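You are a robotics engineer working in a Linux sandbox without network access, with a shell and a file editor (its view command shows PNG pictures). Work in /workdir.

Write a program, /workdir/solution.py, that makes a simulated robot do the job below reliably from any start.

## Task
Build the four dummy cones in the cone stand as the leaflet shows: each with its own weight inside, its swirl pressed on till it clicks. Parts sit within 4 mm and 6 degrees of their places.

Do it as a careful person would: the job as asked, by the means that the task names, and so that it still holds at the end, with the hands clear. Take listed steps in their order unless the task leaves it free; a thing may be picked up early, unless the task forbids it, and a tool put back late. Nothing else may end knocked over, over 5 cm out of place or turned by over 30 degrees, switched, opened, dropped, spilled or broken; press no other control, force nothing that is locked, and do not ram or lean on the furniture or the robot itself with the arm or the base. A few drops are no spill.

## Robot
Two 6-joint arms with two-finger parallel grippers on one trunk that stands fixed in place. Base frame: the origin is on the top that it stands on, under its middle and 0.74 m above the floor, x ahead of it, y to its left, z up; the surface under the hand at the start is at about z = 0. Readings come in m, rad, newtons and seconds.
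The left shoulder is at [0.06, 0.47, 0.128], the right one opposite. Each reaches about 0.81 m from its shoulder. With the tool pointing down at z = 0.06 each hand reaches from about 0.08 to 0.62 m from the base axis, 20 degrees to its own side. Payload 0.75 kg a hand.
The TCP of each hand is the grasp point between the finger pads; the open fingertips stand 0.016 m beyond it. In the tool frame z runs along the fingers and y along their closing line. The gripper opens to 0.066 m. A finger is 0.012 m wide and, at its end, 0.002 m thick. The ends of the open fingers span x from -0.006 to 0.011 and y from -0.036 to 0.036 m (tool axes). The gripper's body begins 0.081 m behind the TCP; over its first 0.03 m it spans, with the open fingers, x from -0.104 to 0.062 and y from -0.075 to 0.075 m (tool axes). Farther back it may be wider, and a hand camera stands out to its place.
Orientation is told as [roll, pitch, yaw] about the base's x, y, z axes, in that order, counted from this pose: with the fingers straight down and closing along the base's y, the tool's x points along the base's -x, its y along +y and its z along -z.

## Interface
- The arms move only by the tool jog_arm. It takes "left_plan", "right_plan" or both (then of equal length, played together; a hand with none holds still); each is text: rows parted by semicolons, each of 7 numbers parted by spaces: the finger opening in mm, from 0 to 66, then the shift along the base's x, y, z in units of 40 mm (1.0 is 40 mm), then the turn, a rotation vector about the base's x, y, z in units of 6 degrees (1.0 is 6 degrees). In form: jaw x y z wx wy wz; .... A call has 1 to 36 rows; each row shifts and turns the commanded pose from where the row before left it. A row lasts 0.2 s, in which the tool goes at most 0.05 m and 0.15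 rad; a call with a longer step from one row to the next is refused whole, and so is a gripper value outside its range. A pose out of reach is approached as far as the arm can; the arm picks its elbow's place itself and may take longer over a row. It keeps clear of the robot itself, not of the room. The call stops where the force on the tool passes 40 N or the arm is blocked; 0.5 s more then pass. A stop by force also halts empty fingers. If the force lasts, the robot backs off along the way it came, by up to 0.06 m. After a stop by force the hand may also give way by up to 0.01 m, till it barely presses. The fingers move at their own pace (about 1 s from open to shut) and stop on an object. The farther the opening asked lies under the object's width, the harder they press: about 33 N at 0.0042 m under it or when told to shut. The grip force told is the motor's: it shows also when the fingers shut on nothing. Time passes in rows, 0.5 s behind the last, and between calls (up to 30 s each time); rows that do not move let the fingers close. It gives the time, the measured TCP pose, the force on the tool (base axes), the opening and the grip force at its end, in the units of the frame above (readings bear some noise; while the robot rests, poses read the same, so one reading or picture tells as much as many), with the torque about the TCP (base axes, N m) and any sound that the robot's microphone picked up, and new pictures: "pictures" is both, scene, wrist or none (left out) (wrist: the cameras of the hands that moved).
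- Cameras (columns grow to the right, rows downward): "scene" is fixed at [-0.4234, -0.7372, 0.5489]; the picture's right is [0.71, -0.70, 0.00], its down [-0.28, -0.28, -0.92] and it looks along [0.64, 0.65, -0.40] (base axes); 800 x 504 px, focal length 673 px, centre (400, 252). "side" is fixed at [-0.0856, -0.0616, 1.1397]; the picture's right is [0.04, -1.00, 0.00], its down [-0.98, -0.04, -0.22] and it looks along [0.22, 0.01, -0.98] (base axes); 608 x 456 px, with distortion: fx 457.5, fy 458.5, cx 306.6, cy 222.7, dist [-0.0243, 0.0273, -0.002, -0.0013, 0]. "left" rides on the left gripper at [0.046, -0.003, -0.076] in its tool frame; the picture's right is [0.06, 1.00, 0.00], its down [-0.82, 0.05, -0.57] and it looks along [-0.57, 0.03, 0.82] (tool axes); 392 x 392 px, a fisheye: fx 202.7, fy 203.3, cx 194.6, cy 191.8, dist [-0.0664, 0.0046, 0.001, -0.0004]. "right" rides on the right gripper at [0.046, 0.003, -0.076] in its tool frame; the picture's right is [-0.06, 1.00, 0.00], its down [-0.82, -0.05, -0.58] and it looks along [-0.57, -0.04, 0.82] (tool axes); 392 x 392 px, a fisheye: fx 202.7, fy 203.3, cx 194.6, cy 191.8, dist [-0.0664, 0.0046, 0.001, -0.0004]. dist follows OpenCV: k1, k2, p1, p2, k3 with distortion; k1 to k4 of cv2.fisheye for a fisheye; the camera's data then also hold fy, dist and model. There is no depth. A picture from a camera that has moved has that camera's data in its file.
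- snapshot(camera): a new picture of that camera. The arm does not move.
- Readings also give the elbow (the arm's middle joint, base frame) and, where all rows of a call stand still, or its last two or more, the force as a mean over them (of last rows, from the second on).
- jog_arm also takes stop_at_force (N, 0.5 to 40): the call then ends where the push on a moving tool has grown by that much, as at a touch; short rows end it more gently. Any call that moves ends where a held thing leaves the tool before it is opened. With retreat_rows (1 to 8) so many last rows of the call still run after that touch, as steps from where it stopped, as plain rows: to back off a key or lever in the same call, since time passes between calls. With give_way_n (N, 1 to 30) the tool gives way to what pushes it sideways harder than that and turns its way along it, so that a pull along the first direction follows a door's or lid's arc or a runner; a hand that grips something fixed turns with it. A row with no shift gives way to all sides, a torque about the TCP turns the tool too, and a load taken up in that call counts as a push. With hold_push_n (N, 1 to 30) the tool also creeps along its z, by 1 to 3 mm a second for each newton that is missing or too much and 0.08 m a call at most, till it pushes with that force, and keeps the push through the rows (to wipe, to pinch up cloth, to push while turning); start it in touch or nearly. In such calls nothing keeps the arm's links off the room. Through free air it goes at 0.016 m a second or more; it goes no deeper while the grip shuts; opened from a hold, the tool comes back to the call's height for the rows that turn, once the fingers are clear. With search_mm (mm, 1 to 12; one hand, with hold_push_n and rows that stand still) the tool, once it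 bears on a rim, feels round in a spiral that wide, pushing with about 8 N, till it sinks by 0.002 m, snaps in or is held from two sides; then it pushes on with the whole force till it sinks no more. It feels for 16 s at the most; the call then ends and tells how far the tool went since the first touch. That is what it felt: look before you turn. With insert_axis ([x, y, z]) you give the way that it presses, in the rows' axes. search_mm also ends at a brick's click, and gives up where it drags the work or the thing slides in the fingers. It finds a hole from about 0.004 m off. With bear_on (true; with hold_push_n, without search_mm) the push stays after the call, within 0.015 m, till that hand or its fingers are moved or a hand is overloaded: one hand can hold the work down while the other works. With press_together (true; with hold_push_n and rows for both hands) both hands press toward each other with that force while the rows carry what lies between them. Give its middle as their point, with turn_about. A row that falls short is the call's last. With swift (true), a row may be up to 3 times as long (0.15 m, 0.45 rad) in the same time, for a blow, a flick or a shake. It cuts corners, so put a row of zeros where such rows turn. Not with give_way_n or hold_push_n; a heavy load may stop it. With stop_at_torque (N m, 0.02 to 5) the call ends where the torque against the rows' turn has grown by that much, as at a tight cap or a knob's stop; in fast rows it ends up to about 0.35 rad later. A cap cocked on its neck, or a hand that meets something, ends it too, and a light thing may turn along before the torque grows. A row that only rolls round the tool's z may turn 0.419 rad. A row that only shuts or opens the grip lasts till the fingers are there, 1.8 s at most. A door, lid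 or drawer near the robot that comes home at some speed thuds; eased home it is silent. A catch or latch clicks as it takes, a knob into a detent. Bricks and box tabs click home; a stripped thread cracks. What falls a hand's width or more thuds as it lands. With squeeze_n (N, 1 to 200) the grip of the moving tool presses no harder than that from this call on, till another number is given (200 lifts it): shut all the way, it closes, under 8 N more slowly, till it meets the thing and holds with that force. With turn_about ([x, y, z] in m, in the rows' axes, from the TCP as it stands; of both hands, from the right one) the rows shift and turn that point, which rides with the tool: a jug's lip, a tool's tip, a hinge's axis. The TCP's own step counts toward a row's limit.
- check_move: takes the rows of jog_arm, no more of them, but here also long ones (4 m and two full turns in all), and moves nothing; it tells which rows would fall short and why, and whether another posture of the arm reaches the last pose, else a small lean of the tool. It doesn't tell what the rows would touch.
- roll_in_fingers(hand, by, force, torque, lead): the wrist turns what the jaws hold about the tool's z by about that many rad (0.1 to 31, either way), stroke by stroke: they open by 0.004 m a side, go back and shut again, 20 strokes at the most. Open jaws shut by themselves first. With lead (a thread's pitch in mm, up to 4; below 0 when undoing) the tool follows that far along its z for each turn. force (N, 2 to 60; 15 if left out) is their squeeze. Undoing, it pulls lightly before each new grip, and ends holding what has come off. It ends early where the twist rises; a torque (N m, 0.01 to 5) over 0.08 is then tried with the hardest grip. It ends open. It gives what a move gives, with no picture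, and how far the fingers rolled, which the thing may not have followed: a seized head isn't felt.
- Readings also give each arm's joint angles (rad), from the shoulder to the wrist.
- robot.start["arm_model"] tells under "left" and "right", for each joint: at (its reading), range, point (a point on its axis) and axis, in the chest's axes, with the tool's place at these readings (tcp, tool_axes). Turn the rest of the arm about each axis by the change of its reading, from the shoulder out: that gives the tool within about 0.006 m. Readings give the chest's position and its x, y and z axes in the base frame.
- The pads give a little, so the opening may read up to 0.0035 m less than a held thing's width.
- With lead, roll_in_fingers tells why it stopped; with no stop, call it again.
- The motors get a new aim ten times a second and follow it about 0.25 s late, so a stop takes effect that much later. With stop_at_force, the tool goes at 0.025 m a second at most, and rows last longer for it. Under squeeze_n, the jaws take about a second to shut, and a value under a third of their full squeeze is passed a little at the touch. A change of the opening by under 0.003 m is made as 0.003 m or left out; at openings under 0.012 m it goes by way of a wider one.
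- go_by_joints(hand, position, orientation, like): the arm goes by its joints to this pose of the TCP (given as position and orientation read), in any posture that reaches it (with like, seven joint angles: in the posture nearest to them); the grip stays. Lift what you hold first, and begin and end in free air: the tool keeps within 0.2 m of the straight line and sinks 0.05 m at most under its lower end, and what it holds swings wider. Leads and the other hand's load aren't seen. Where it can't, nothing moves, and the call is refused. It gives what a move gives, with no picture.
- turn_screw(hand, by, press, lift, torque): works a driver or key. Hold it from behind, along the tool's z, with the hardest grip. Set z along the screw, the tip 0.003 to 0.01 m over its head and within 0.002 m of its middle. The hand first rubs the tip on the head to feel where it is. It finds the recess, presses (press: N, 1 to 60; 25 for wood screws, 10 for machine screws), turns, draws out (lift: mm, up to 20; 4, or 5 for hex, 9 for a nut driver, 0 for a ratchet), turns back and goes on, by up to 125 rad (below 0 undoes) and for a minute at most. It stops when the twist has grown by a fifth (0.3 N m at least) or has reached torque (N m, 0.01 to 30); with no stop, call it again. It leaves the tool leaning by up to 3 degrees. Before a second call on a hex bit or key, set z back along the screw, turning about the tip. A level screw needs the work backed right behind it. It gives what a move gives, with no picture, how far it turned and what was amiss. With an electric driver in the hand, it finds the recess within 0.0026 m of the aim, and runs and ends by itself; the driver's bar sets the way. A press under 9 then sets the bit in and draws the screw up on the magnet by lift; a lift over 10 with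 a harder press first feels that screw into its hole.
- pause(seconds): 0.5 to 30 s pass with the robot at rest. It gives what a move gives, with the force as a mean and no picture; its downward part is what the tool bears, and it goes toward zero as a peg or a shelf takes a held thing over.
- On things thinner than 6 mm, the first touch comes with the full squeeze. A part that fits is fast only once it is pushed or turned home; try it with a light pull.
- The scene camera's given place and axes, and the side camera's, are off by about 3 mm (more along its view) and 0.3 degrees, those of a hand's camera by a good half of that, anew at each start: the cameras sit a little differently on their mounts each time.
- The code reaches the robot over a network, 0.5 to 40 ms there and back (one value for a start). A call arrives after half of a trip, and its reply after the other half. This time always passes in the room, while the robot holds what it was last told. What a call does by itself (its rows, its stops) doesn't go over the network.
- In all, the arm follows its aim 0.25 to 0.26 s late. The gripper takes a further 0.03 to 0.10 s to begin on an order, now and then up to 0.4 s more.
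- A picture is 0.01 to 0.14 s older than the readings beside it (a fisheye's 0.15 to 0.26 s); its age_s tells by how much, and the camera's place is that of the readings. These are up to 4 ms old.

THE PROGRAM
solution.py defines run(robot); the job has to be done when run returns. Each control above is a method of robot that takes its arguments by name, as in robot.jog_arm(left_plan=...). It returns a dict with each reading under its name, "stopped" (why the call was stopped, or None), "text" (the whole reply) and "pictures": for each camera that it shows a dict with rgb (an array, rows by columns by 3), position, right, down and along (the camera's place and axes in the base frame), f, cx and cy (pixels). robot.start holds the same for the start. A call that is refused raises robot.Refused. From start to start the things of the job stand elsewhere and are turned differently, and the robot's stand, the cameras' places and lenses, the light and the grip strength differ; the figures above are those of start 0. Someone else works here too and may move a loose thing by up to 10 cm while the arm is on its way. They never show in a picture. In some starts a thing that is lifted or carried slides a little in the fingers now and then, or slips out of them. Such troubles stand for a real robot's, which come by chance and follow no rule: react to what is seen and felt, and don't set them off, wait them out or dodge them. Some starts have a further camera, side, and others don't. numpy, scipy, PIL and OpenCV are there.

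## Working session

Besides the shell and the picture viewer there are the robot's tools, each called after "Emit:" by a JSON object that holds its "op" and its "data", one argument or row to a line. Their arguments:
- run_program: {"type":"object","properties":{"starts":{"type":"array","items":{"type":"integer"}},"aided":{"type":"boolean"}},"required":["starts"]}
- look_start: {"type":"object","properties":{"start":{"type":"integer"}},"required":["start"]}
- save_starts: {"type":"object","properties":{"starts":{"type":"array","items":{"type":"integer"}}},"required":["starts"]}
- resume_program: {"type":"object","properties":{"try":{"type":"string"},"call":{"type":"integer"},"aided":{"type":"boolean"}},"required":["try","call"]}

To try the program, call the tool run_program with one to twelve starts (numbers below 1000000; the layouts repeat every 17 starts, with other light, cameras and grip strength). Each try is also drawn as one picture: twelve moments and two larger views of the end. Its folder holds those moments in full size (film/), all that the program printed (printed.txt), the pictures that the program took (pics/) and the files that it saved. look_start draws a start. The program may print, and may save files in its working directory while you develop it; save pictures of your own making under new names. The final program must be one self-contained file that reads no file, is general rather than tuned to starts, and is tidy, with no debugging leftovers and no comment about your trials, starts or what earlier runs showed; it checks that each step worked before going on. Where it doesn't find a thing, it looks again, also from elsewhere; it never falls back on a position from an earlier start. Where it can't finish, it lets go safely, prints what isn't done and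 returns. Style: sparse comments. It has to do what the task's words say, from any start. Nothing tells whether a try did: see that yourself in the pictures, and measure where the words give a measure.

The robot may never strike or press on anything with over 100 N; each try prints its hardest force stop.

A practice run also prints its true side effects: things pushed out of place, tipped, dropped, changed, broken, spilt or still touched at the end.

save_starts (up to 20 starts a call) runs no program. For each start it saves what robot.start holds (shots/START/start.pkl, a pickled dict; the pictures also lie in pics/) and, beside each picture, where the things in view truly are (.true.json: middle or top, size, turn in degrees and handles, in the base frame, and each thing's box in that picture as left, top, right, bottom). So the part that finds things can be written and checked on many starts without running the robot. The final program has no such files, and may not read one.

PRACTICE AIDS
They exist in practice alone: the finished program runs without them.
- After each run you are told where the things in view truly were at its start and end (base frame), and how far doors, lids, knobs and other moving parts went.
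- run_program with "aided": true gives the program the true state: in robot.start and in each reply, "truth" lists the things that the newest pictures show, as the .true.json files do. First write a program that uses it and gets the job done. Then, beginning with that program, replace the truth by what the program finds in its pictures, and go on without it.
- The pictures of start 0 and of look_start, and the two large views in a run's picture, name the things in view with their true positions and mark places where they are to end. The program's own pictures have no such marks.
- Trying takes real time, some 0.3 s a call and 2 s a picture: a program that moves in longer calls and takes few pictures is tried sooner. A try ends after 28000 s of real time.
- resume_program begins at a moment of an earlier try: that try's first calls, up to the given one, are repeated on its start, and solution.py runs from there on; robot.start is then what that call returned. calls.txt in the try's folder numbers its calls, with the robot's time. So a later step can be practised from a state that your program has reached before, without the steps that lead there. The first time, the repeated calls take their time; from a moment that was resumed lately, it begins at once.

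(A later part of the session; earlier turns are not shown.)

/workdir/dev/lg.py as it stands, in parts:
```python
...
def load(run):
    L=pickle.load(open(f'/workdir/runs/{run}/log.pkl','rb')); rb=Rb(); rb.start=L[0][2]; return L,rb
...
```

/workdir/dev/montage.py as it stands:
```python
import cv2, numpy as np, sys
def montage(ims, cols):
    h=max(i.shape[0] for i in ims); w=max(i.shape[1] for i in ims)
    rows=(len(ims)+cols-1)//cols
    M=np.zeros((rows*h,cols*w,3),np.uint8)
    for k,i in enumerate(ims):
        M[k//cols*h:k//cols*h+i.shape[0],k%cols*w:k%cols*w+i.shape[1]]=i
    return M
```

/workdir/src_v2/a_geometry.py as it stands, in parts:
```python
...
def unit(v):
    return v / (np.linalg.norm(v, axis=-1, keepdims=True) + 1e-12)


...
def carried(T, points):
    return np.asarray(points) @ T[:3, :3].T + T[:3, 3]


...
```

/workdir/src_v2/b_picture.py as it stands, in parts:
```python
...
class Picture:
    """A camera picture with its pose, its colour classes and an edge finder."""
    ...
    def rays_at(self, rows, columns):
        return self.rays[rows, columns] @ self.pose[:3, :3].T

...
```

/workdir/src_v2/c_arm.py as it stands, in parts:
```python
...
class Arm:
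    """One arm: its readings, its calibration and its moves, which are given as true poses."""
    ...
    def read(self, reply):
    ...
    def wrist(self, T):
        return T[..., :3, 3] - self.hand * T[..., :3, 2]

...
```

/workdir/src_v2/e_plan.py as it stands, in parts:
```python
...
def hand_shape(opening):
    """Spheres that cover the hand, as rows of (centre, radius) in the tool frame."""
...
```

```bash
cd /workdir && awk '$1<=22' runs/016_start26/notes.txt | cut -c1-200; awk '$1>=113 && $1<=125' runs/016_start26/notes.txt | cut -c1-200; awk '$1>=186 && $1<=200' runs/016_start26/notes.txt | cut -c1-200; cat dev/replay.py
```

```text
0 route 0.22 124 21
1 route 0.22 133 10
2 lock left {'stand': (0.87, 191)}
2 votes [ 0.   0.   0.  10.   1.1  0.   0.5  7.5  0.5  0.   0.   8.9  0.2  0.   0.   4.2]
2 rack {'stand': (0.88, 192), 'rack': (0.0, 0)} []
2 votes [ 0.   0.3  0.   9.2  0.   0.   0.  10.   1.3  0.   0.1  8.   0.4  0.   0.   8.4]
2 rack {'stand': (0.87, 190), 'rack': (0.0, 0)} []
2 votes [ 0.   8.7  0.   1.   0.   0.   0.  10.   8.9  0.   0.   1.1  0.   0.   5.9  1.7]
2 rack {'stand': (0.87, 190), 'rack': (0.76, 38)} ['blue', 'steel', 'black', 'brass']
2 route 0.16 73 4
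3 track left True {'stand': (0.87, 195), 'rack': (0.67, 4)} [-0.2 -0.1  0.  -0.6  0.2 -0.5]
3 route 0.16 64 13
4 track left True {'stand': (0.81, 101), 'rack': (0.89, 39)} [-0.   0.2  0.   0.5  0.4 -0.2]
4 route 0.15 66 14
5 track left False {'stand': (0.92, 178), 'rack': (0.89, 31)} [-0.1  0.1  0.1 -0.1  0.3  0.1]
5 route 0.2 108 28
6 route 0.22 121 17
7 lock right {'stand': (0.87, 171), 'rack': (0.76, 28)}
7 route 0.16 73 6
8 track right True {'stand': (0.92, 184), 'rack': (0.43, 3)} [ 0.   0.1  0.  -0.1 -0.2  0.1]
8 route 0.16 63 13
9 track right True {'stand': (0.89, 143), 'rack': (0.9, 35)} [ 0.1 -0.1  0.2 -0.9 -0.4 -0.4]
9 route 0.15 69 14
10 track right True {'stand': (0.84, 189), 'rack': (0.81, 29)} [-0.   0.1  0.2 -0.4  0.3  0.6]
10 route 0.2 112 22
12 fixed 0.69 [-0.5  2.6 -5.3]
13 fixed 0.93 [ 6.3  0.  -0.7]
13 leaflet [ 560. -100.    4.]
13 leaflet [568. -84.   0.]
13 leaflet [556. -68.   0.]
13 leaflet [564. -84.   0.]
13 leaflet [556. -64.   0.]
13 leaflet [556. -64.   0.]
13 leaflet [556. -68.   0.]
13 leaflet [556. -68.   0.]
13 leaflet [556. -68.   0.]
13 leaflet [556. -64.   0.]
13 parts [('blue', 260.0, 29.0), ('steel', 260.0, -31.0), ('black', 260.0, -91.0), ('brass', 260.0, -151.0), ('cone', 248.0, 179.0), ('cone', 492.0, 225.0), ('cone', 418.0, 382.0), ('cone', 292.0, 415
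13 PLAN cone 3 2.5 left 0 [180. -40.] 
13 route 0.12 27 17
14 track left False {'stand': (0.82, 37), 'rack': (0.0, 0)} [ 0.1 -0.   0.1 -0.4  0.1  0.2]
14 sight cone [491.7 226.4  38.3] [99. 92.] 0
14 settle 0 [ 1.3 -1.5 -8.1] [-0.9 -1.5 -0.3]
15 settle 1 [-1.9  0.5 -2.1] [ 0.1  0.1 -0.3]
16 settle 2 [-0.8  0.5 -0.5] [ 0.1  0.2 -0. ]
17 track left False {'stand': (0.71, 12), 'rack': (0.0, 0)} [ 0.1  0.1 -0.1  0.1 -0.1  0.1]
17 sight cone [491.8 226.2  38.3] [98. 97.] 0
17 settle 0 [ 1.9 -0.4  0. ] [0.2 0.3 0.3]
18 settle 1 [ 2.5 -0.8  1.9] [-0.4 -0.5  0. ]
19 settle 2 [-0.4  0.5  0.3] [-0.1 -0.  -0.1]
20 grip 0.0522
20 track left False {'stand': (0.65, 13), 'rack': (0.0, 0)} [ 0.2  0.   0.  -0.1 -0.1  0.3]
20 inhand 0.89
20 hold [ 0.1 -0.  -0.3 -0.  -1.   0. ] 0.0522 True
21 put cost 0.0001631667218887876
21 route 0.18 22 21
22 track left False {'stand': (0.58, 31), 'rack': (0.64, 18)} [-0.1 -0.  -0.2 -0.7  0.6  0.5]
22 like 0.75
113 down 1 True [-0.   0.5  0.7  2.1 -1.8 -0. ] [ 0.8 -0.7  2.7]
115 track right False {'stand': (0.84, 43), 'rack': (0.88, 30)} [ 0.  -0.1 -0.  -0.4 -0.2 -0.1]
115 placed cone 3 1.0 [-0.1  0.2  0.2 -0.9  0.3  0. ]
115 PLAN blue 1 0.5 right 15 None 
115 route 0.13 27 10
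116 track right False {'stand': (0.83, 40), 'rack': (0.88, 15)} [-0.1 -0.2 -0.  -0.3  0.3 -0.4]
116 refit 0.29
116 SETBACK the blue is not where it was [None, None]
117 route 0.14 63 4
118 track right False {'stand': (0.91, 83), 'rack': (0.88, 30)} [-0.1 -0.1  0.  -0.4  0.3 -0.5]
118 route 0.17 68 13
119 track right False {'stand': (0.85, 70), 'rack': (0.82, 36)} [ 0.2 -0.   0.3 -0.1 -0.3  0.3]
119 route 0.17 71 25
120 track right False {'stand': (0.9, 98), 'rack': (0.76, 26)} [ 0.1  0.2  0.3  0.4 -1.3  0.5]
120 leaflet [556. -68.   0.]
120 leaflet [556. -64.   0.]
120 leaflet [556. -64.   0.]
120 seat stand 0 0.32 8 [0.1 0.3 0.3]
120 seat stand 1 0.32 25 [ 0.2 -0.6  0.1]
120 seat stand 2 0.25 18 [-0.1 -0.5  0.2]
120 seat stand 3 0.0 0 [0. 0. 0.]
120 seat rack None 0.2 33 [-1.   0.  -0.1]
120 lead blue [260.  36.  50.] 2.9
120 locate blue [259.8  40.   42.8] lean 0 share 0.76 n 128 fill 0.79 gap 3.2
120 lead blue [260.  36.  85.] 2.83
120 NOTE found blue astray None [259.8  40.   42.8] 0
120 PLAN blue 1 0.5 right 15 None 
120 route 0.13 34 14
121 track right False {'stand': (0.82, 33), 'rack': (0.8, 12)} [-0.2  0.   0.1 -0.1  0.1 -0. ]
121 refit 0.7
121 sight blue [259.4  40.6  43.7] [ 0. 80.] 2
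121 settle 0 [ 1.1 -0.2  3.9] [ 2.6 -0.7  0.4]
122 settle 1 [-0.5  0.  -5.1] [-0.2  0.  -0.2]
123 settle 2 [-0.9  0.6  1.4] [-0.2  0.3  0.2]
124 track right False {'stand': (0.78, 28), 'rack': (0.79, 11)} [ 0.   0.  -0.1 -0.2  0.3  0.2]
124 refit 0.73
124 sight blue [259.3  40.6  44.3] [ 0. 84.] 3
124 settle 0 [0.  1.6 1.1] [ 0.1 -0.2  0.2]
125 settle 1 [0.3 1.1 2.8] [ 0.6 -0.1 -0.2]
187 track right False {'stand': (0.71, 55), 'rack': (0.85, 28)} [ 0.  -0.1 -0.1 -0.4 -0.1 -0.2]
187 placed brass 2 0.97 [ 0.2 -0.1  2.4  2.4 -2.6 -0. ]
187 PLAN steel 3 0.0 right 0 None 
187 route 0.13 27 6
188 track right False {'stand': (0.92, 87), 'rack': (0.9, 35)} [ 0.1 -0.1 -0.  -0.3 -0.1 -0.2]
188 refit 0.43
188 SETBACK the steel is not where it was [None, None]
189 route 0.14 99 2
190 track right False {'stand': (0.9, 112), 'rack': (0.88, 44)} [-0.  -0.1  0.1  0.  -0.1 -0.5]
190 route 0.17 76 13
191 track right False {'stand': (0.84, 59), 'rack': (0.76, 38)} [-0.1 -0.   0.4 -0.   0.2  0.5]
191 route 0.17 81 25
192 track right False {'stand': (0.86, 118), 'rack': (0.9, 36)} [-0.3  0.  -0.1  0.1  0.6 -0. ]
192 leaflet [556. -64.   0.]
192 leaflet [556. -64.   0.]
192 leaflet [556. -64.   0.]
192 seat stand 3 0.24 13 [-0.   0.1 -0.1]
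192 seat rack None 0.16 26 [-0.7  0.2 -0.5]
192 seat rack None 0.27 45 [-1.3 -1.1 -0.3]
192 seat rack None 0.19 31 [-0.1  0.3 -0.1]
192 seat rack None 0.28 30 [ 0.7  1.2 -0.1]
192 lead steel [230.  12.   9.] 1.9725078709125519
192 locate steel [232.5  19.1   2. ] lean 68 share 0.40 n 50 fill 0.16 gap -20.6
192 lead steel [290. -12.  22.] 1.5696718988418579
192 locate steel [336.5 -65.5  37.1] lean 75 share 0.50 n 58 fill 0.75 gap 18.5
192 lead steel [260.  54.  36.] 1.3322499661445617
192 lead steel [260.  54.  36.] 1.3322499661445617
192 route 0.17 82 13
193 track right False {'stand': (0.84, 69), 'rack': (0.86, 24)} [-0.1 -0.3 -0.  -0.6  0.2 -0.6]
193 route 0.15 64 13
194 track right False {'stand': (0.82, 69), 'rack': (0.9, 45)} [ 0.2  0.   0.4 -0.1 -0.2 -0.1]
194 route 0.17 77 24
195 track right False {'stand': (0.94, 95), 'rack': (0.79, 30)} [-0.2 -0.1 -0.  -0.2  0.4 -0.5]
195 leaflet [556. -64.   0.]
195 leaflet [556. -64.   0.]
195 leaflet [556. -64.   0.]
195 seat stand 3 0.0 0 [0. 0. 0.]
195 seat rack None 0.11 19 [ 0.7 -0.   0.3]
195 seat rack None 0.17 27 [ 0.  -0.3 -0.6]
195 seat rack None 0.08 5 [-0.1 -0.4 -0. ]
195 seat rack None 0.15 13 [-0.4 -0.2 -0.3]
195 lead steel [236. -24. 100.] 2.622249948978424
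195 lead steel [236. -24. 100.] 2.622249948978424
195 route 0.17 83 13
196 track right False {'stand': (0.91, 92), 'rack': (0.72, 36)} [-0.1  0.1  0.1  0.3  0.  -0.2]
196 route 0.16 69 13
197 track right False {'stand': (0.94, 64), 'rack': (0.84, 42)} [-0.1 -0.   0.3 -0.1  0.2  0.1]
197 route 0.17 70 25
198 track right False {'stand': (0.91, 124), 'rack': (0.9, 36)} [-0.2 -0.  -0.1 -0.2  0.3  0.1]
198 leaflet [556. -64.   0.]
198 leaflet [556. -64.   0.]
198 leaflet [556. -64.   0.]
198 seat stand 3 0.44 11 [ 0.1  0.1 -0.2]
198 seat rack None 0.22 36 [-0.9 -0.7 -0.4]
198 seat rack None 0.23 39 [-0.4 -0.5 -0.1]
198 seat rack None 0.18 31 [-0.5  0.2 -0.3]
198 seat rack None 0.24 24 [0.6 0.5 0.1]
198 lead steel [254.  72.   9.] 4.326839930534363
198 lead steel [254.  72.   9.] 4.326839930534363
198 route 0.18 89 28
200 fixed 0.69 [-4.  -4.9 -4.2]
# replays a logged run through the program that made it and draws what it believed
import sys,pickle,importlib.util,os
from lg import overlay,montage,np,cv2
run=sys.argv[1]; want=set(eval(sys.argv[2])) if len(sys.argv)>2 else set()
src=f'/workdir/runs/{run}/sol.py'
if not os.path.exists(src) or os.environ.get('NEW'): src='/workdir/dev/sol.py'
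spec=importlib.util.spec_from_file_location('old',src); S=importlib.util.module_from_spec(spec); spec.loader.exec_module(S)
L=pickle.load(open(f'/workdir/runs/{run}/log.pkl','rb'))
class End(BaseException): pass
class Rb:
    start=L[0][2]; i=0
    class Refused(Exception): pass
    def __getattr__(s,name):
        def call(**kw):
            s.i+=1
            if s.i>=len(L) or (want and s.i>max(want)): raise End
            n,k,r,d=L[s.i]
            if n!=name: print('diverged at',s.i,n,name); raise End
            if isinstance(r,str): raise s.Refused(r)
            return r
        return call
rb=Rb(); ims=[]; pend=[]
J=S.Job(rb); init=S.Picture.__init__
def flush():
    for i,p in pend: ims.append(overlay(J.world,p,str(i)))
    pend.clear()
def hook(s,d):
    flush(); init(s,d)
    if rb.i in want: pend.append((rb.i,s))
S.Picture.__init__=hook
rd=S.Arm.read
def read(s,r): flush(); rd(s,r)
S.Arm.read=read
if os.environ.get('V'): S._note=lambda *a: print(rb.i,*a) if rb.i in want else None
try: J.build()
except End: pass
except Exception as e: import traceback; print(traceback.format_exc()[-700:])
flush()
if ims: cv2.imwrite('/workdir/v/a.png',montage(ims,min(len(ims),int(os.environ.get('C',4)))))
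```

```bash
cd /workdir/dev && C=2 OMP_NUM_THREADS=1 python3 replay.py 016_start26 "[2,4,9,10]"; cat lg.py; awk '$1<=14' ../runs/016_start18/notes.txt | cut -c1-200; awk '$1>=83 && $1<=90' ../runs/016_start18/notes.txt | cut -c1-200;
```

```text
import sol,pickle,sys; from sol import *
np.set_printoptions(suppress=True,linewidth=250,precision=1)
class Rb: pass
def load(run):
    L=pickle.load(open(f'/workdir/runs/{run}/log.pkl','rb')); rb=Rb(); rb.start=L[0][2]; return L,rb
def rows(t): return np.array([[float(v) for v in r.split()] for r in t.split(';')])
def lags(run):
    L,rb=load(run); out=[]
    for side in 'left','right':
        a=Arm(rb,side); cmd=a.reading; q=np.delete(rb.start[side+'_joint angles'],2); prev=a.reading
        for i,(n,kw,r,dt) in enumerate(L):
            if n!='jog_arm' or side+'_plan' not in kw or isinstance(r,str): continue
            R=rows(kw[side+'_plan'])
            for w in R: cmd=nudged(cmd,np.r_[w[1:4]*.04,np.radians(w[4:]*6)])
            a.read(r)
            if r['stopped']: cmd=a.reading
            J=a.jacobian(a.reading)
            out.append((side,i,len(R),np.linalg.solve(J,twist_between(prev,a.reading)),np.linalg.solve(J,twist_between(a.reading,cmd)),a.polar(a.reading),twist_between(a.reading,cmd))); prev=a.reading
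    return out
if __name__=='__main__':
    for side,i,n,mv,lag,pol,tw in lags(sys.argv[1]): print(side[0],i,n,'r%.2f'%pol[1],'moved',' '.join('%7.1f'%v for v in mv*1e3),' | lag',' '.join('%6.1f'%v for v in lag*1e3))
from montage import montage
def overlay(W,p,label='',extra=()):
    im=np.ascontiguousarray(p.rgb[...,::-1].astype(np.uint8)); k=1.2
    im=cv2.resize(im,None,fx=k,fy=k,interpolation=cv2.INTER_CUBIC)
    def dots(pts,c):
        for u in p.project(pts):
            if np.isfinite(u).all() and abs(u).max()<2000: cv2.circle(im,tuple(int(x*16) for x in (u+.5)*k-.5),10,c,-1,cv2.LINE_AA,4)
    for n,e in W.fixtures.items():
        pts=carried(W.fixture(n),e[:,:3]); dots(pts[~W.hidden(p.eye,pts)],(0,255,0))
    for q in list(W.parts)+list(extra): dots(q.edges(p.eye)[0][:,:3],(0,0,255))
    if W.leaflet is not None:
        a=np.array([0,.21,0]); dots(carried(W.leaflet,np.vstack([line(-a,a,30),line(a,a+LEAFLET_SLOPE,20),line(-a,-a+LEAFLET_SLOPE,20)])[:,:3]),(255,0,255))
    cv2.putText(im,label,(5,15),0,.5,(0,255,255),1)
    return im[:int(310*k)] if p.fisheye else im
def things(L,upto=None):
    T={}
    for n,k,r,d in L[:upto]:
        if not isinstance(r,str):
            for x in r.get('truth') or []: T[tuple(x['centre'])]=x
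    return list(T.values())
def wrists(L):
    for i,(n,k,r,d) in enumerate(L):
        if n=='jog_arm' and not isinstance(r,str):
            for s in r.get('pictures') or {}: yield i,s,r
0 route 0.22 124 24
1 route 0.22 133 9
2 lock left {'stand': (0.9, 167)}
2 votes [ 0.   8.7  0.   0.3  0.   0.   0.  10.   8.3  0.   0.   1.7  0.   0.   7.9  0.2]
2 rack {'stand': (0.91, 168), 'rack': (0.84, 42)} ['blue', 'steel', 'black', 'brass']
2 route 0.16 73 7
3 track left True {'stand': (0.79, 144), 'rack': (0.75, 3)} [ 0.2 -0.   0.   0.2 -0.4  0.5]
3 route 0.16 64 13
4 track left True {'stand': (0.92, 133), 'rack': (1.0, 42)} [-0.1 -0.1  0.2  0.4  0.4 -0.9]
4 route 0.16 70 15
5 track left True {'stand': (0.89, 200), 'rack': (1.0, 35)} [-0.4 -0.3  0.2 -1.   1.2  0.4]
5 route 0.2 112 20
6 route 0.22 133 17
7 lock right {'stand': (0.88, 197), 'rack': (0.68, 15)}
7 route 0.16 164 3
8 track right True {'stand': (0.91, 204), 'rack': (0.0, 0)} [ 0.1  0.   0.  -0.4 -0.6 -0. ]
8 route 0.16 65 13
9 track right True {'stand': (0.93, 134), 'rack': (1.0, 43)} [-0.1 -0.  -0.  -0.1  0.2 -0.7]
9 route 0.15 65 15
10 SETBACK the right arm was stopped on its way [None, None]
11 route 0.22 123 31
12 route 0.16 73 9
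13 track left False {'stand': (0.78, 148), 'rack': (1.0, 4)} [ 0.   0.  -0.   0.3 -0.  -0.2]
13 route 0.16 59 13
14 track left False {'stand': (0.94, 140), 'rack': (1.0, 41)} [ 0.1 -0.2  0.1  0.1  0.1 -0.7]
14 route 0.16 72 15
83 track left False {'stand': (0.65, 51), 'rack': (1.0, 25)} [ 0.2  0.1 -0.   0.3 -0.2 -0.5]
83 placed cone 0 0.88 [-0.4  0.5  0.7 -6.1 -2.9 -0. ]
83 PLAN steel 3 1.0 left 20 None 
83 route 0.12 25 7
84 track left False {'stand': (0.75, 77), 'rack': (0.79, 26)} [ 0.2 -0.1 -0.1 -1.2 -0.3  0.5]
84 refit 0.5
84 SETBACK the steel is not where it was [None, None]
85 route 0.14 60 4
86 track left False {'stand': (0.81, 110), 'rack': (0.93, 38)} [ 0.1 -0.2  0.1 -0.4 -0.1 -0.1]
86 route 0.17 72 13
87 track left False {'stand': (0.83, 113), 'rack': (0.88, 30)} [ 0.3  0.1 -0.1  0.2 -0.   0.3]
87 route 0.17 70 26
88 track left False {'stand': (0.82, 60), 'rack': (0.89, 34)} [ 0.  -0.2  0.1 -0.4 -0.1 -0.9]
88 leaflet [576. 104.   0.]
88 leaflet [576. 104.   0.]
88 leaflet [576. 104.   0.]
88 seat stand 0 0.23 18 [0.1 0.3 0.8]
88 seat stand 1 0.26 9 [-0.1 -0.  -0.2]
88 seat stand 2 0.27 14 [-0.2 -0.7 -0.3]
88 seat stand 3 0.34 15 [ 0.1 -0.1  0.4]
88 seat rack None 0.73 123 [-1.1 -0.6 -0.9]
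88 lead steel [232.5  90.    9. ] 2.3127031989097597
88 NOTE found steel rack None [261.8 128.6  43.6] 0
88 PLAN steel 3 1.0 left 20 None 
88 route 0.13 33 14
89 track left False {'stand': (0.78, 80), 'rack': (0.6, 18)} [ 0.1 -0.  -0.2 -0.9 -0.1  0.4]
89 refit 0.55
89 sight steel [261.9 128.7  43.4] [ 0. 55.] 0
89 settle 0 [ -2.   -0.5 -12.1] [-1.8 -0.2  0. ]
90 settle 1 [ 0.9 -2.   3.3] [-0.3  0.  -0.3]
```

View /workdir/v/a.png

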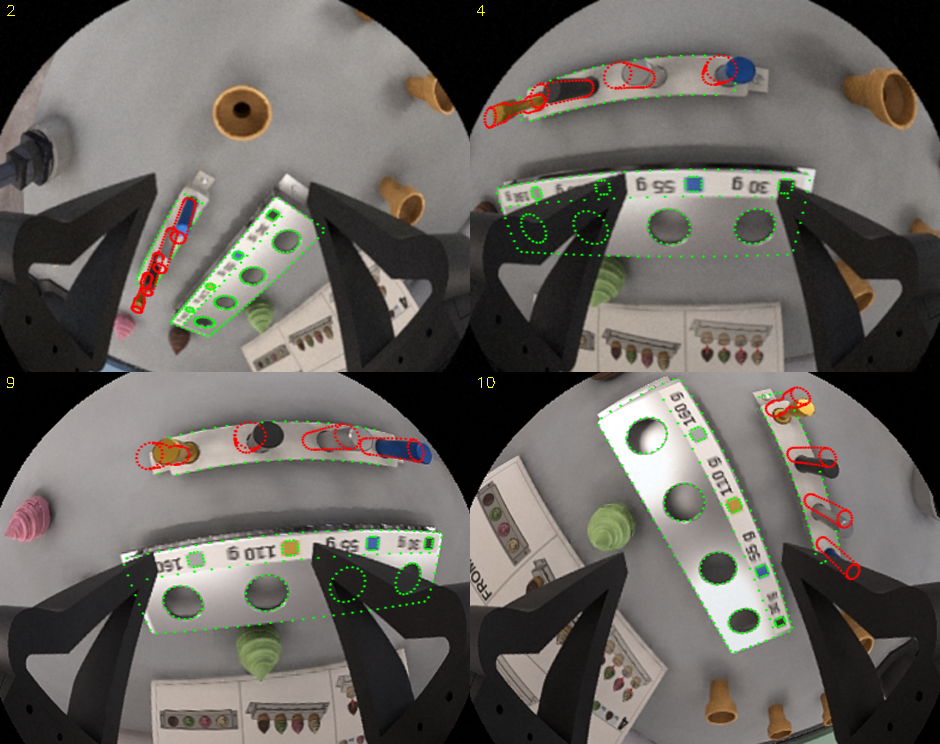

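```bash
cd /workdir/dev && python3 - <<'E'
from lg import *
for run,i in ('016_start18',10),('015_start28',49),('015_start28',48):
    L,rb=load(run); n,k,r,d=L[i]
    print(run,i,{a:(b if len(str(b))<200 else str(b)[-200:]) for a,b in k.items()}); print(r['text'][:1500]); print()
E
awk '$1>=85 && $1<=98' ../runs/016_start21/notes.txt | cut -c1-200
```

```text
016_start18 10 {'right_plan': '519 0.08006 -0.39375 0.73940;66.00000 0.12961 0.04116 0.07518 0.06749 -0.41063 0.73184;66.00000 0.00000 0.00000 0.00000 0.00000 0.00000 0.00000;66.00000 0.00000 0.00000 0.00000 0.00000 0.00000 0.00000', 'pictures': 'wrist'}
time: 36.5
left_position: [0.2822, 0.5546, 0.2299]
left_orientation: [0.089, 0.014, 0.253]
left_wrist_force: [2.4, 0.6, 1.2]
left_ft_torque: [0.0, -0.07, -0.01]
left_grip_width: 0.066
left_finger_force: 0.0
left_joint angles: [-0.288, -0.396, 0.0, 1.963, -0.091, 1.585, -0.037]
left_elbow: [0.0021, 0.4528, 0.4281]
right_position: [0.3805, 0.053, 0.2177]
right_orientation: [-0.023, -0.396, 1.365]
right_wrist_force: [0.8, -0.8, 0.1]
right_ft_torque: [-0.1, 0.03, -0.04]
right_grip_width: 0.066
right_finger_force: 0.0
right_joint angles: [0.981, 0.869, 0.0, 0.269, 0.122, 1.625, -0.349]
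right_elbow: [0.2092, -0.2481, 0.2761]
right hand out of reach, approached as far as the arm can: row 15 (row 15: the arm is stretched; short by 0.004 m and 0.035 rad)
right joints allow a turn about the tool's z of: [3.316, -2.618]
chest position: [0.0001, 0.0003, 0.1283]
chest axes: [[1.0, 0.0, 0.0], [0.0, 1.0, 0.0], [0.0, 0.0, 1.0]]

015_start28 49 {'right_plan': '66.00000 -0.11783 0.00728 -0.13491 -0.10947 -0.03561 0.17263'}
time: 128.5
left_position: [0.2902, 0.5385, 0.2339]
left_orientation: [-0.024, -0.007, 0.279]
left_wrist_force: [2.8, 0.8, 0.3]
left_ft_torque: [0.0, -0.06, 0.01]
left_grip_width: 0.064
left_finger_force: 0.1
left_joint angles: [-0.309, -0.396, 0.0, 1.948, 0.024, 1.587, -0.031]
left_elbow: [0.0017, 0.4508, 0.4281]
right_position: [-0.0063, 0.0996, 0.0844]
right_orientation: [0.026, -0.15, 1.822]
right_wrist_force: [1.0, -0.4, 3.3]
right_ft_torque: [-0.11, 0.07, -0.02]
right_grip_width: 0.0637
right_finger_force: 0.2
right_joint angles: [1.67, 0.74, 0.0, 0.923, 0.049, 1.335, -0.162]
right_elbow: [0.0359, -0.2249, 0.3099]
right hand out of reach, approached as far as the arm can: row 1 (row 1: the arm would meet the robot's body; short by 0.007 m and 0.017 rad)
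right joints allow a turn about the tool's z of: [1.396, -0.524]
the right forearm leant on something, up to 8 N
chest position: [0.0001, 0.0, 0.1282]
chest axes: [[1.0, 0.0, 0.0], [0.0, 1.0, 0.0], [0.0, 0.0, 1.0]]

015_start28 48 {'right_plan': '5 -0.19921 -0.02114 0.00286;66.00000 -0.00530 0.00051 -0.12323 0.00538 0.00113 0.00292;66.00000 0.00000 0.00000 0.00000 0.00000 0.00000 0.00000;66.00000 0.00000 0.00000 0.00000 0.00000 0.00000 0.00000', 'stop_at_force': 18, 'pictures': 'wrist'}
time: 127.7
left_position: [0.2902, 0.5385, 0.2339]
left_orientation: [-0.024, -0.007, 0.279]
left_wrist_force: [2.5, 0.1, -0.3]
left_mean force: [2.53, 0.22, -0.23]
left_ft_torque: [0.04, -0.06, 0.04]
left_grip_width: 0.064
left_finger_force: 0.1
left_joint angles: [-0.309, -0.396, 0.0, 1.948, 0.024, 1.587, -0.031]
left_elbow: [0.0017, 0.4508, 0.4281]
right_position: [-0.0063, 0.0996, 0.0845]
right_orientation: [0.026, -0.15, 1.822]
right_wrist_force: [2.5, -1.2, 1.3]
right_mean force: [0.72, 0.33, 2.69]
right_ft_torque: [-0.14, 0.09, -0.02]
right_grip_width: 0.0637
right_finger_force: 0.0
right_joint angles: [1.67, 0.74, 0.0, 0.923, 0.049, 1.335, -0.162]
right_elbow: [0.0359, -0.2249, 0.3099]
right joints allow a turn about the tool's z of: [1.396, -0.524]
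the right forearm leant on something, up to 11 N
chest position: [0.0001, 0.0, 0.1282]
chest axes: [[1.0, 0.0, 0.0], [0.0, 1.0, 0.0], [0.0, 0.0, 1.0]]

85 track left False {'stand': (0.79, 49), 'rack': (0.95, 20)} [-0.   0.1  0.1  0.2  0.2  0.1]
85 placed brass 2 0.86 [-0.3  0.5 -0.1 -8.  -7.6 -0. ]
85 PLAN steel 3 0.3 right 10 None 
85 route 0.13 32 27
86 route 0.13 30 34
87 track right False {'stand': (0.84, 57), 'rack': (1.0, 27)} [ 0.1 -0.2 -0.2 -0.4  0.3 -0.6]
87 refit 0.7
87 sight steel [202.8  81.7  43.4] [ 0. 70.] 1
87 settle 0 [-3.7  6.9 -6.2] [ 2.1 -0.6  0.3]
88 settle 1 [-1.1 -1.5 -1.8] [-0.3  0.1  0.1]
89 settle 2 [ 1.1 -1.5 -0. ] [-0.4  0.1  0.1]
90 track right False {'stand': (0.8, 40), 'rack': (1.0, 19)} [ 0.1 -0.1 -0.1 -0.6  0.2 -0.2]
90 refit 0.64
90 sight steel [203.   81.9  43.2] [ 0. 64.] 0
90 settle 0 [1.3 1.3 1.1] [ 0.1 -0.1 -0. ]
91 settle 1 [-0.1  1.7  1.7] [ 0.5 -0.2 -0. ]
92 settle 2 [-1.4 -0.6 -1. ] [-0.1  0.3  0. ]
93 settle 3 [-1.  -1.  -1.9] [-0.2  0.2  0. ]
94 settle 4 [ 1.4  0.3 -1.8] [-0.1 -0.   0.1]
95 settle 5 [ 0.9 -1.2  0.7] [-0.4 -0.1  0.1]
96 settle 6 [-0.   1.7  4.2] [ 0.6 -0.3 -0.4]
96 SETBACK the right arm does not get to its place [None, None]
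97 PLAN steel 3 1.2 left 25 None 
97 route 0.14 38 34
98 route 0.13 30 23
```

```bash
cd /workdir && ls runs/015_start28/film runs/015_start28/pics | head -40; python3 - <<'E'
import cv2,numpy as np
a=cv2.imread('start0/pics/000_scene.png'); b=cv2.imread('start0/pics/000_side.png')
b=cv2.resize(b,(672,504)); cv2.imwrite('v/a.png',np.hstack([a,b]))
E
grep -l "leant" runs/*/log.pkl
```

```text
runs/015_start28/film:
00_0s.png
01_31s.png
02_47s.png
03_74s.png
04_99s.png
05_128s.png
06_160s.png
07_201s.png
08_253s.png
09_326s.png
10_383s.png
11_455s.png

runs/015_start28/pics:
000_left.json
000_left.png
000_right.json
000_right.png
000_scene.json
000_scene.png
000_side.json
000_side.png
002_left.json
002_left.png
004_left.json
004_left.png
005_left.json
005_left.png
007_left.json
007_left.png
010_right.json
010_right.png
011_right.json
011_right.png
013_right.json
013_right.png
014_right.json
014_right.png
016_right.json
runs/010_start11/log.pkl
runs/015_start28/log.pkl
```

View /workdir/v/a.png

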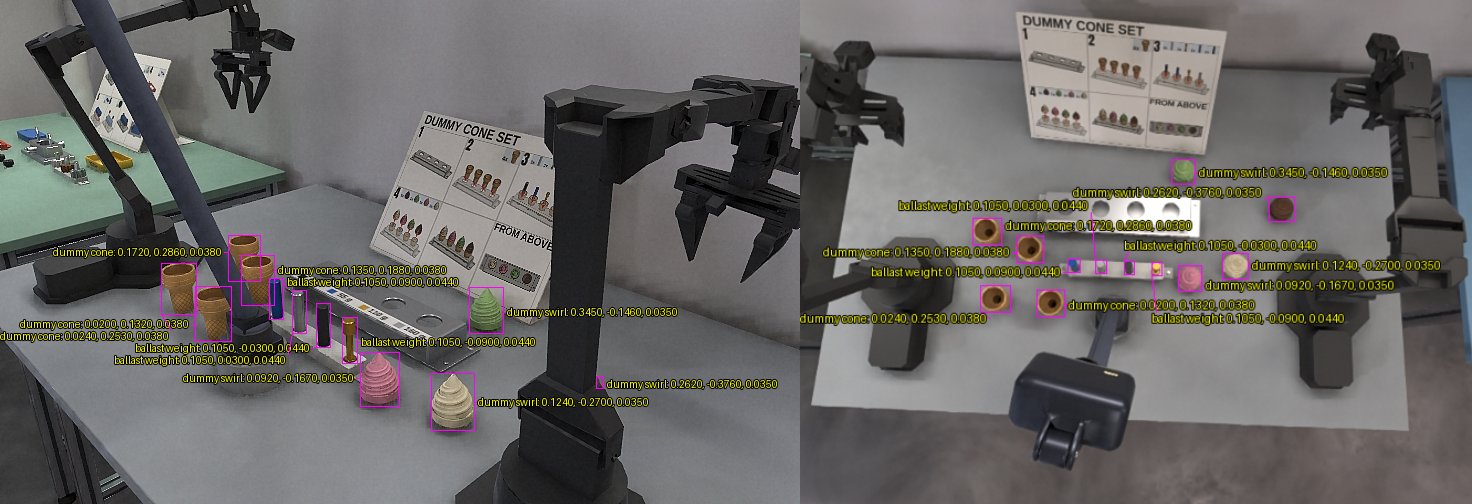

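```bash
cd /workdir/dev && python3 - <<'E'
from lg import *
import glob,re
np.set_printoptions(precision=3)
for run in '010_start11','015_start28':
    L,rb=load(run)
    for i,(n,k,r,d) in enumerate(L):
        if not isinstance(r,str) and ('leant' in r.get('text','') or "robot's body" in r.get('text','')):
            side='left' if 'left_plan' in k else 'right'
            a=Arm(rb,side); a.read(r)
            print(run,i,[l for l in r['text'].split('\n') if 'leant' in l or 'body' in l],'tcp',a.reading[:3,3],'wrist',a.wrist(a.reading),'elbow',r[side+'_elbow'], 'camx',a.reading[:3,0], a.hand)
L,rb=load('015_start28')
import json
P=[]
for cam in 'scene','side':
    d=json.load(open(f'/workdir/start0/pics/000_{cam}.json')); d['rgb']=cv2.imread(f'/workdir/start0/pics/000_{cam}.png'); P.append(Picture(d))
for px in (240,320),(200,235),(150,130),(85,0):
    r=P[0].rays_at(px[1],px[0]); e=P[0].eye; print(px,e+r*(-e[1]/r[1]))
E
python3 - <<'E'
import cv2,numpy as np
cv2.imwrite('/workdir/v/a.png',cv2.imread('/workdir/runs/015_start28/film/05_128s.png'))
E
```

```text
010_start11 48 ['the right forearm leant on something, up to 11 N'] tcp [-0.004  0.099  0.081] wrist [0.007 0.07  0.278] elbow [0.0362, -0.2259, 0.311] camx [ 0.246 -0.957 -0.153] 0.19980985961658645
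010_start11 49 ["right hand out of reach, approached as far as the arm can: row 1 (row 1: the arm would meet the robot's body; short by 0.011 m and 0.035 rad)", 'the right forearm leant on something, up to 7 N'] tcp [-0.004  0.099  0.081] wrist [0.007 0.07  0.278] elbow [0.0362, -0.2259, 0.311] camx [ 0.246 -0.957 -0.153] 0.19980985961658645
010_start11 50 ['the right forearm leant on something, up to 7 N'] tcp [-0.013  0.098  0.129] wrist [-0.002  0.071  0.326] elbow [0.032, -0.2269, 0.312] camx [ 0.263 -0.953 -0.147] 0.19980985961658645
015_start28 48 ['the right forearm leant on something, up to 11 N'] tcp [-0.006  0.1    0.085] wrist [0.006 0.072 0.282] elbow [0.0359, -0.2249, 0.3099] camx [ 0.246 -0.958 -0.149] 0.19970726075934242
015_start28 49 ["right hand out of reach, approached as far as the arm can: row 1 (row 1: the arm would meet the robot's body; short by 0.007 m and 0.017 rad)", 'the right forearm leant on something, up to 8 N'] tcp [-0.006  0.1    0.084] wrist [0.006 0.072 0.282] elbow [0.0359, -0.2249, 0.3099] camx [ 0.246 -0.958 -0.149] 0.19970726075934242
015_start28 50 ['the right forearm leant on something, up to 8 N'] tcp [-0.013  0.098  0.115] wrist [-0.002  0.075  0.313] elbow [0.032, -0.223, 0.306] camx [ 0.264 -0.956 -0.126] 0.19970726075934242
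(240, 320) [-0.01   0.     0.092]
(200, 235) [-0.053  0.     0.231]
(150, 130) [-0.097  0.     0.372]
(85, 0) [-0.144  0.     0.511]
```

View /workdir/v/a.png

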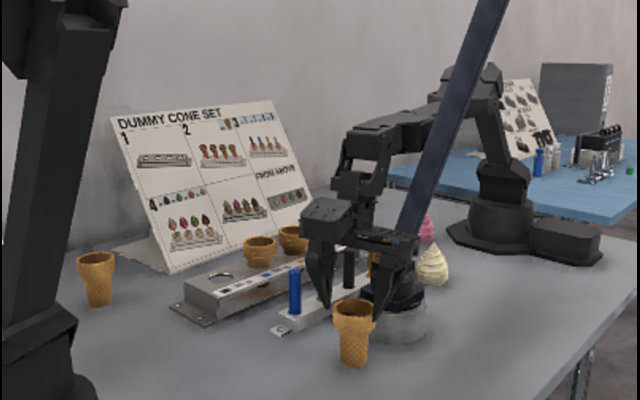

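```bash
cd /workdir/dev && cat > t13.py <<'E'
from lg import *
import glob,re
np.set_printoptions(precision=3)
m0=np.array([-.01,0,.092]); md=unit(np.array([-.134,0,.419]))
dm=lambda p: np.linalg.norm(np.cross(p-m0,md),axis=-1)
out=[]
for d in sorted(glob.glob('/workdir/runs/01*_start*')):
    run=d.split('/')[-1]
    try: L,rb=load(run)
    except Exception: continue
    for side in 'left','right':
        a=Arm(rb,side); best=[]
        for i,(n,k,r,d) in enumerate(L):
            if isinstance(r,str) or side+'_plan' not in k: continue
            a.read(r); w=a.wrist(a.reading); e=np.array(r[side+'_elbow'])
            fa=np.linspace(e,w,30); hd=np.linspace(w,a.reading[:3,3],20); S=hand_shape(a.opening); H=carried(a.reading,S[:,:3])
            best.append((dm(fa).min(),np.hypot(*fa[:,:2].T).min(),dm(hd).min(),(dm(H)-S[:,3]).min(),dm(carried(a.reading,(.052,0,-.082))),i,'leant' in r['text']))
        best=np.array(best)
        if len(best) and best[:,0].min()<.16: print(run,side,best[:,:5].min(0),best[best[:,0].argmin(),5],best[:,6].any())
E
python3 t13.py
```

```text
010_start0 left [0.154 0.087 0.113 0.055 0.122] 157.0 False
010_start0 right [0.076 0.016 0.094 0.049 0.069] 66.0 False
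010_start11 right [0.081 0.007 0.093 0.037 0.055] 49.0 True
011_start17 left [0.151 0.086 0.111 0.053 0.121] 128.0 False
011_start17 right [0.076 0.016 0.094 0.049 0.069] 48.0 False
011_start22 right [0.142 0.079 0.117 0.071 0.1  ] 18.0 False
011_start27 left [0.156 0.104 0.101 0.035 0.171] 228.0 False
012_start0 right [0.077 0.016 0.094 0.049 0.069] 41.0 False
012_start5 right [0.141 0.076 0.117 0.072 0.1  ] 18.0 False
012_start6 left [0.156 0.115 0.121 0.051 0.179] 25.0 False
013_start5 right [0.139 0.076 0.117 0.071 0.098] 18.0 False
013_start6 left [0.154 0.116 0.121 0.049 0.178] 29.0 False
014_start0 left [0.151 0.085 0.11  0.052 0.12 ] 124.0 False
014_start0 right [0.077 0.016 0.096 0.051 0.071] 51.0 False
014_start5 right [0.14  0.077 0.117 0.07  0.099] 18.0 False
015_start28 right [0.082 0.007 0.093 0.038 0.056] 49.0 True
016_start26 left [0.128 0.079 0.158 0.109 0.127] 328.0 False
```

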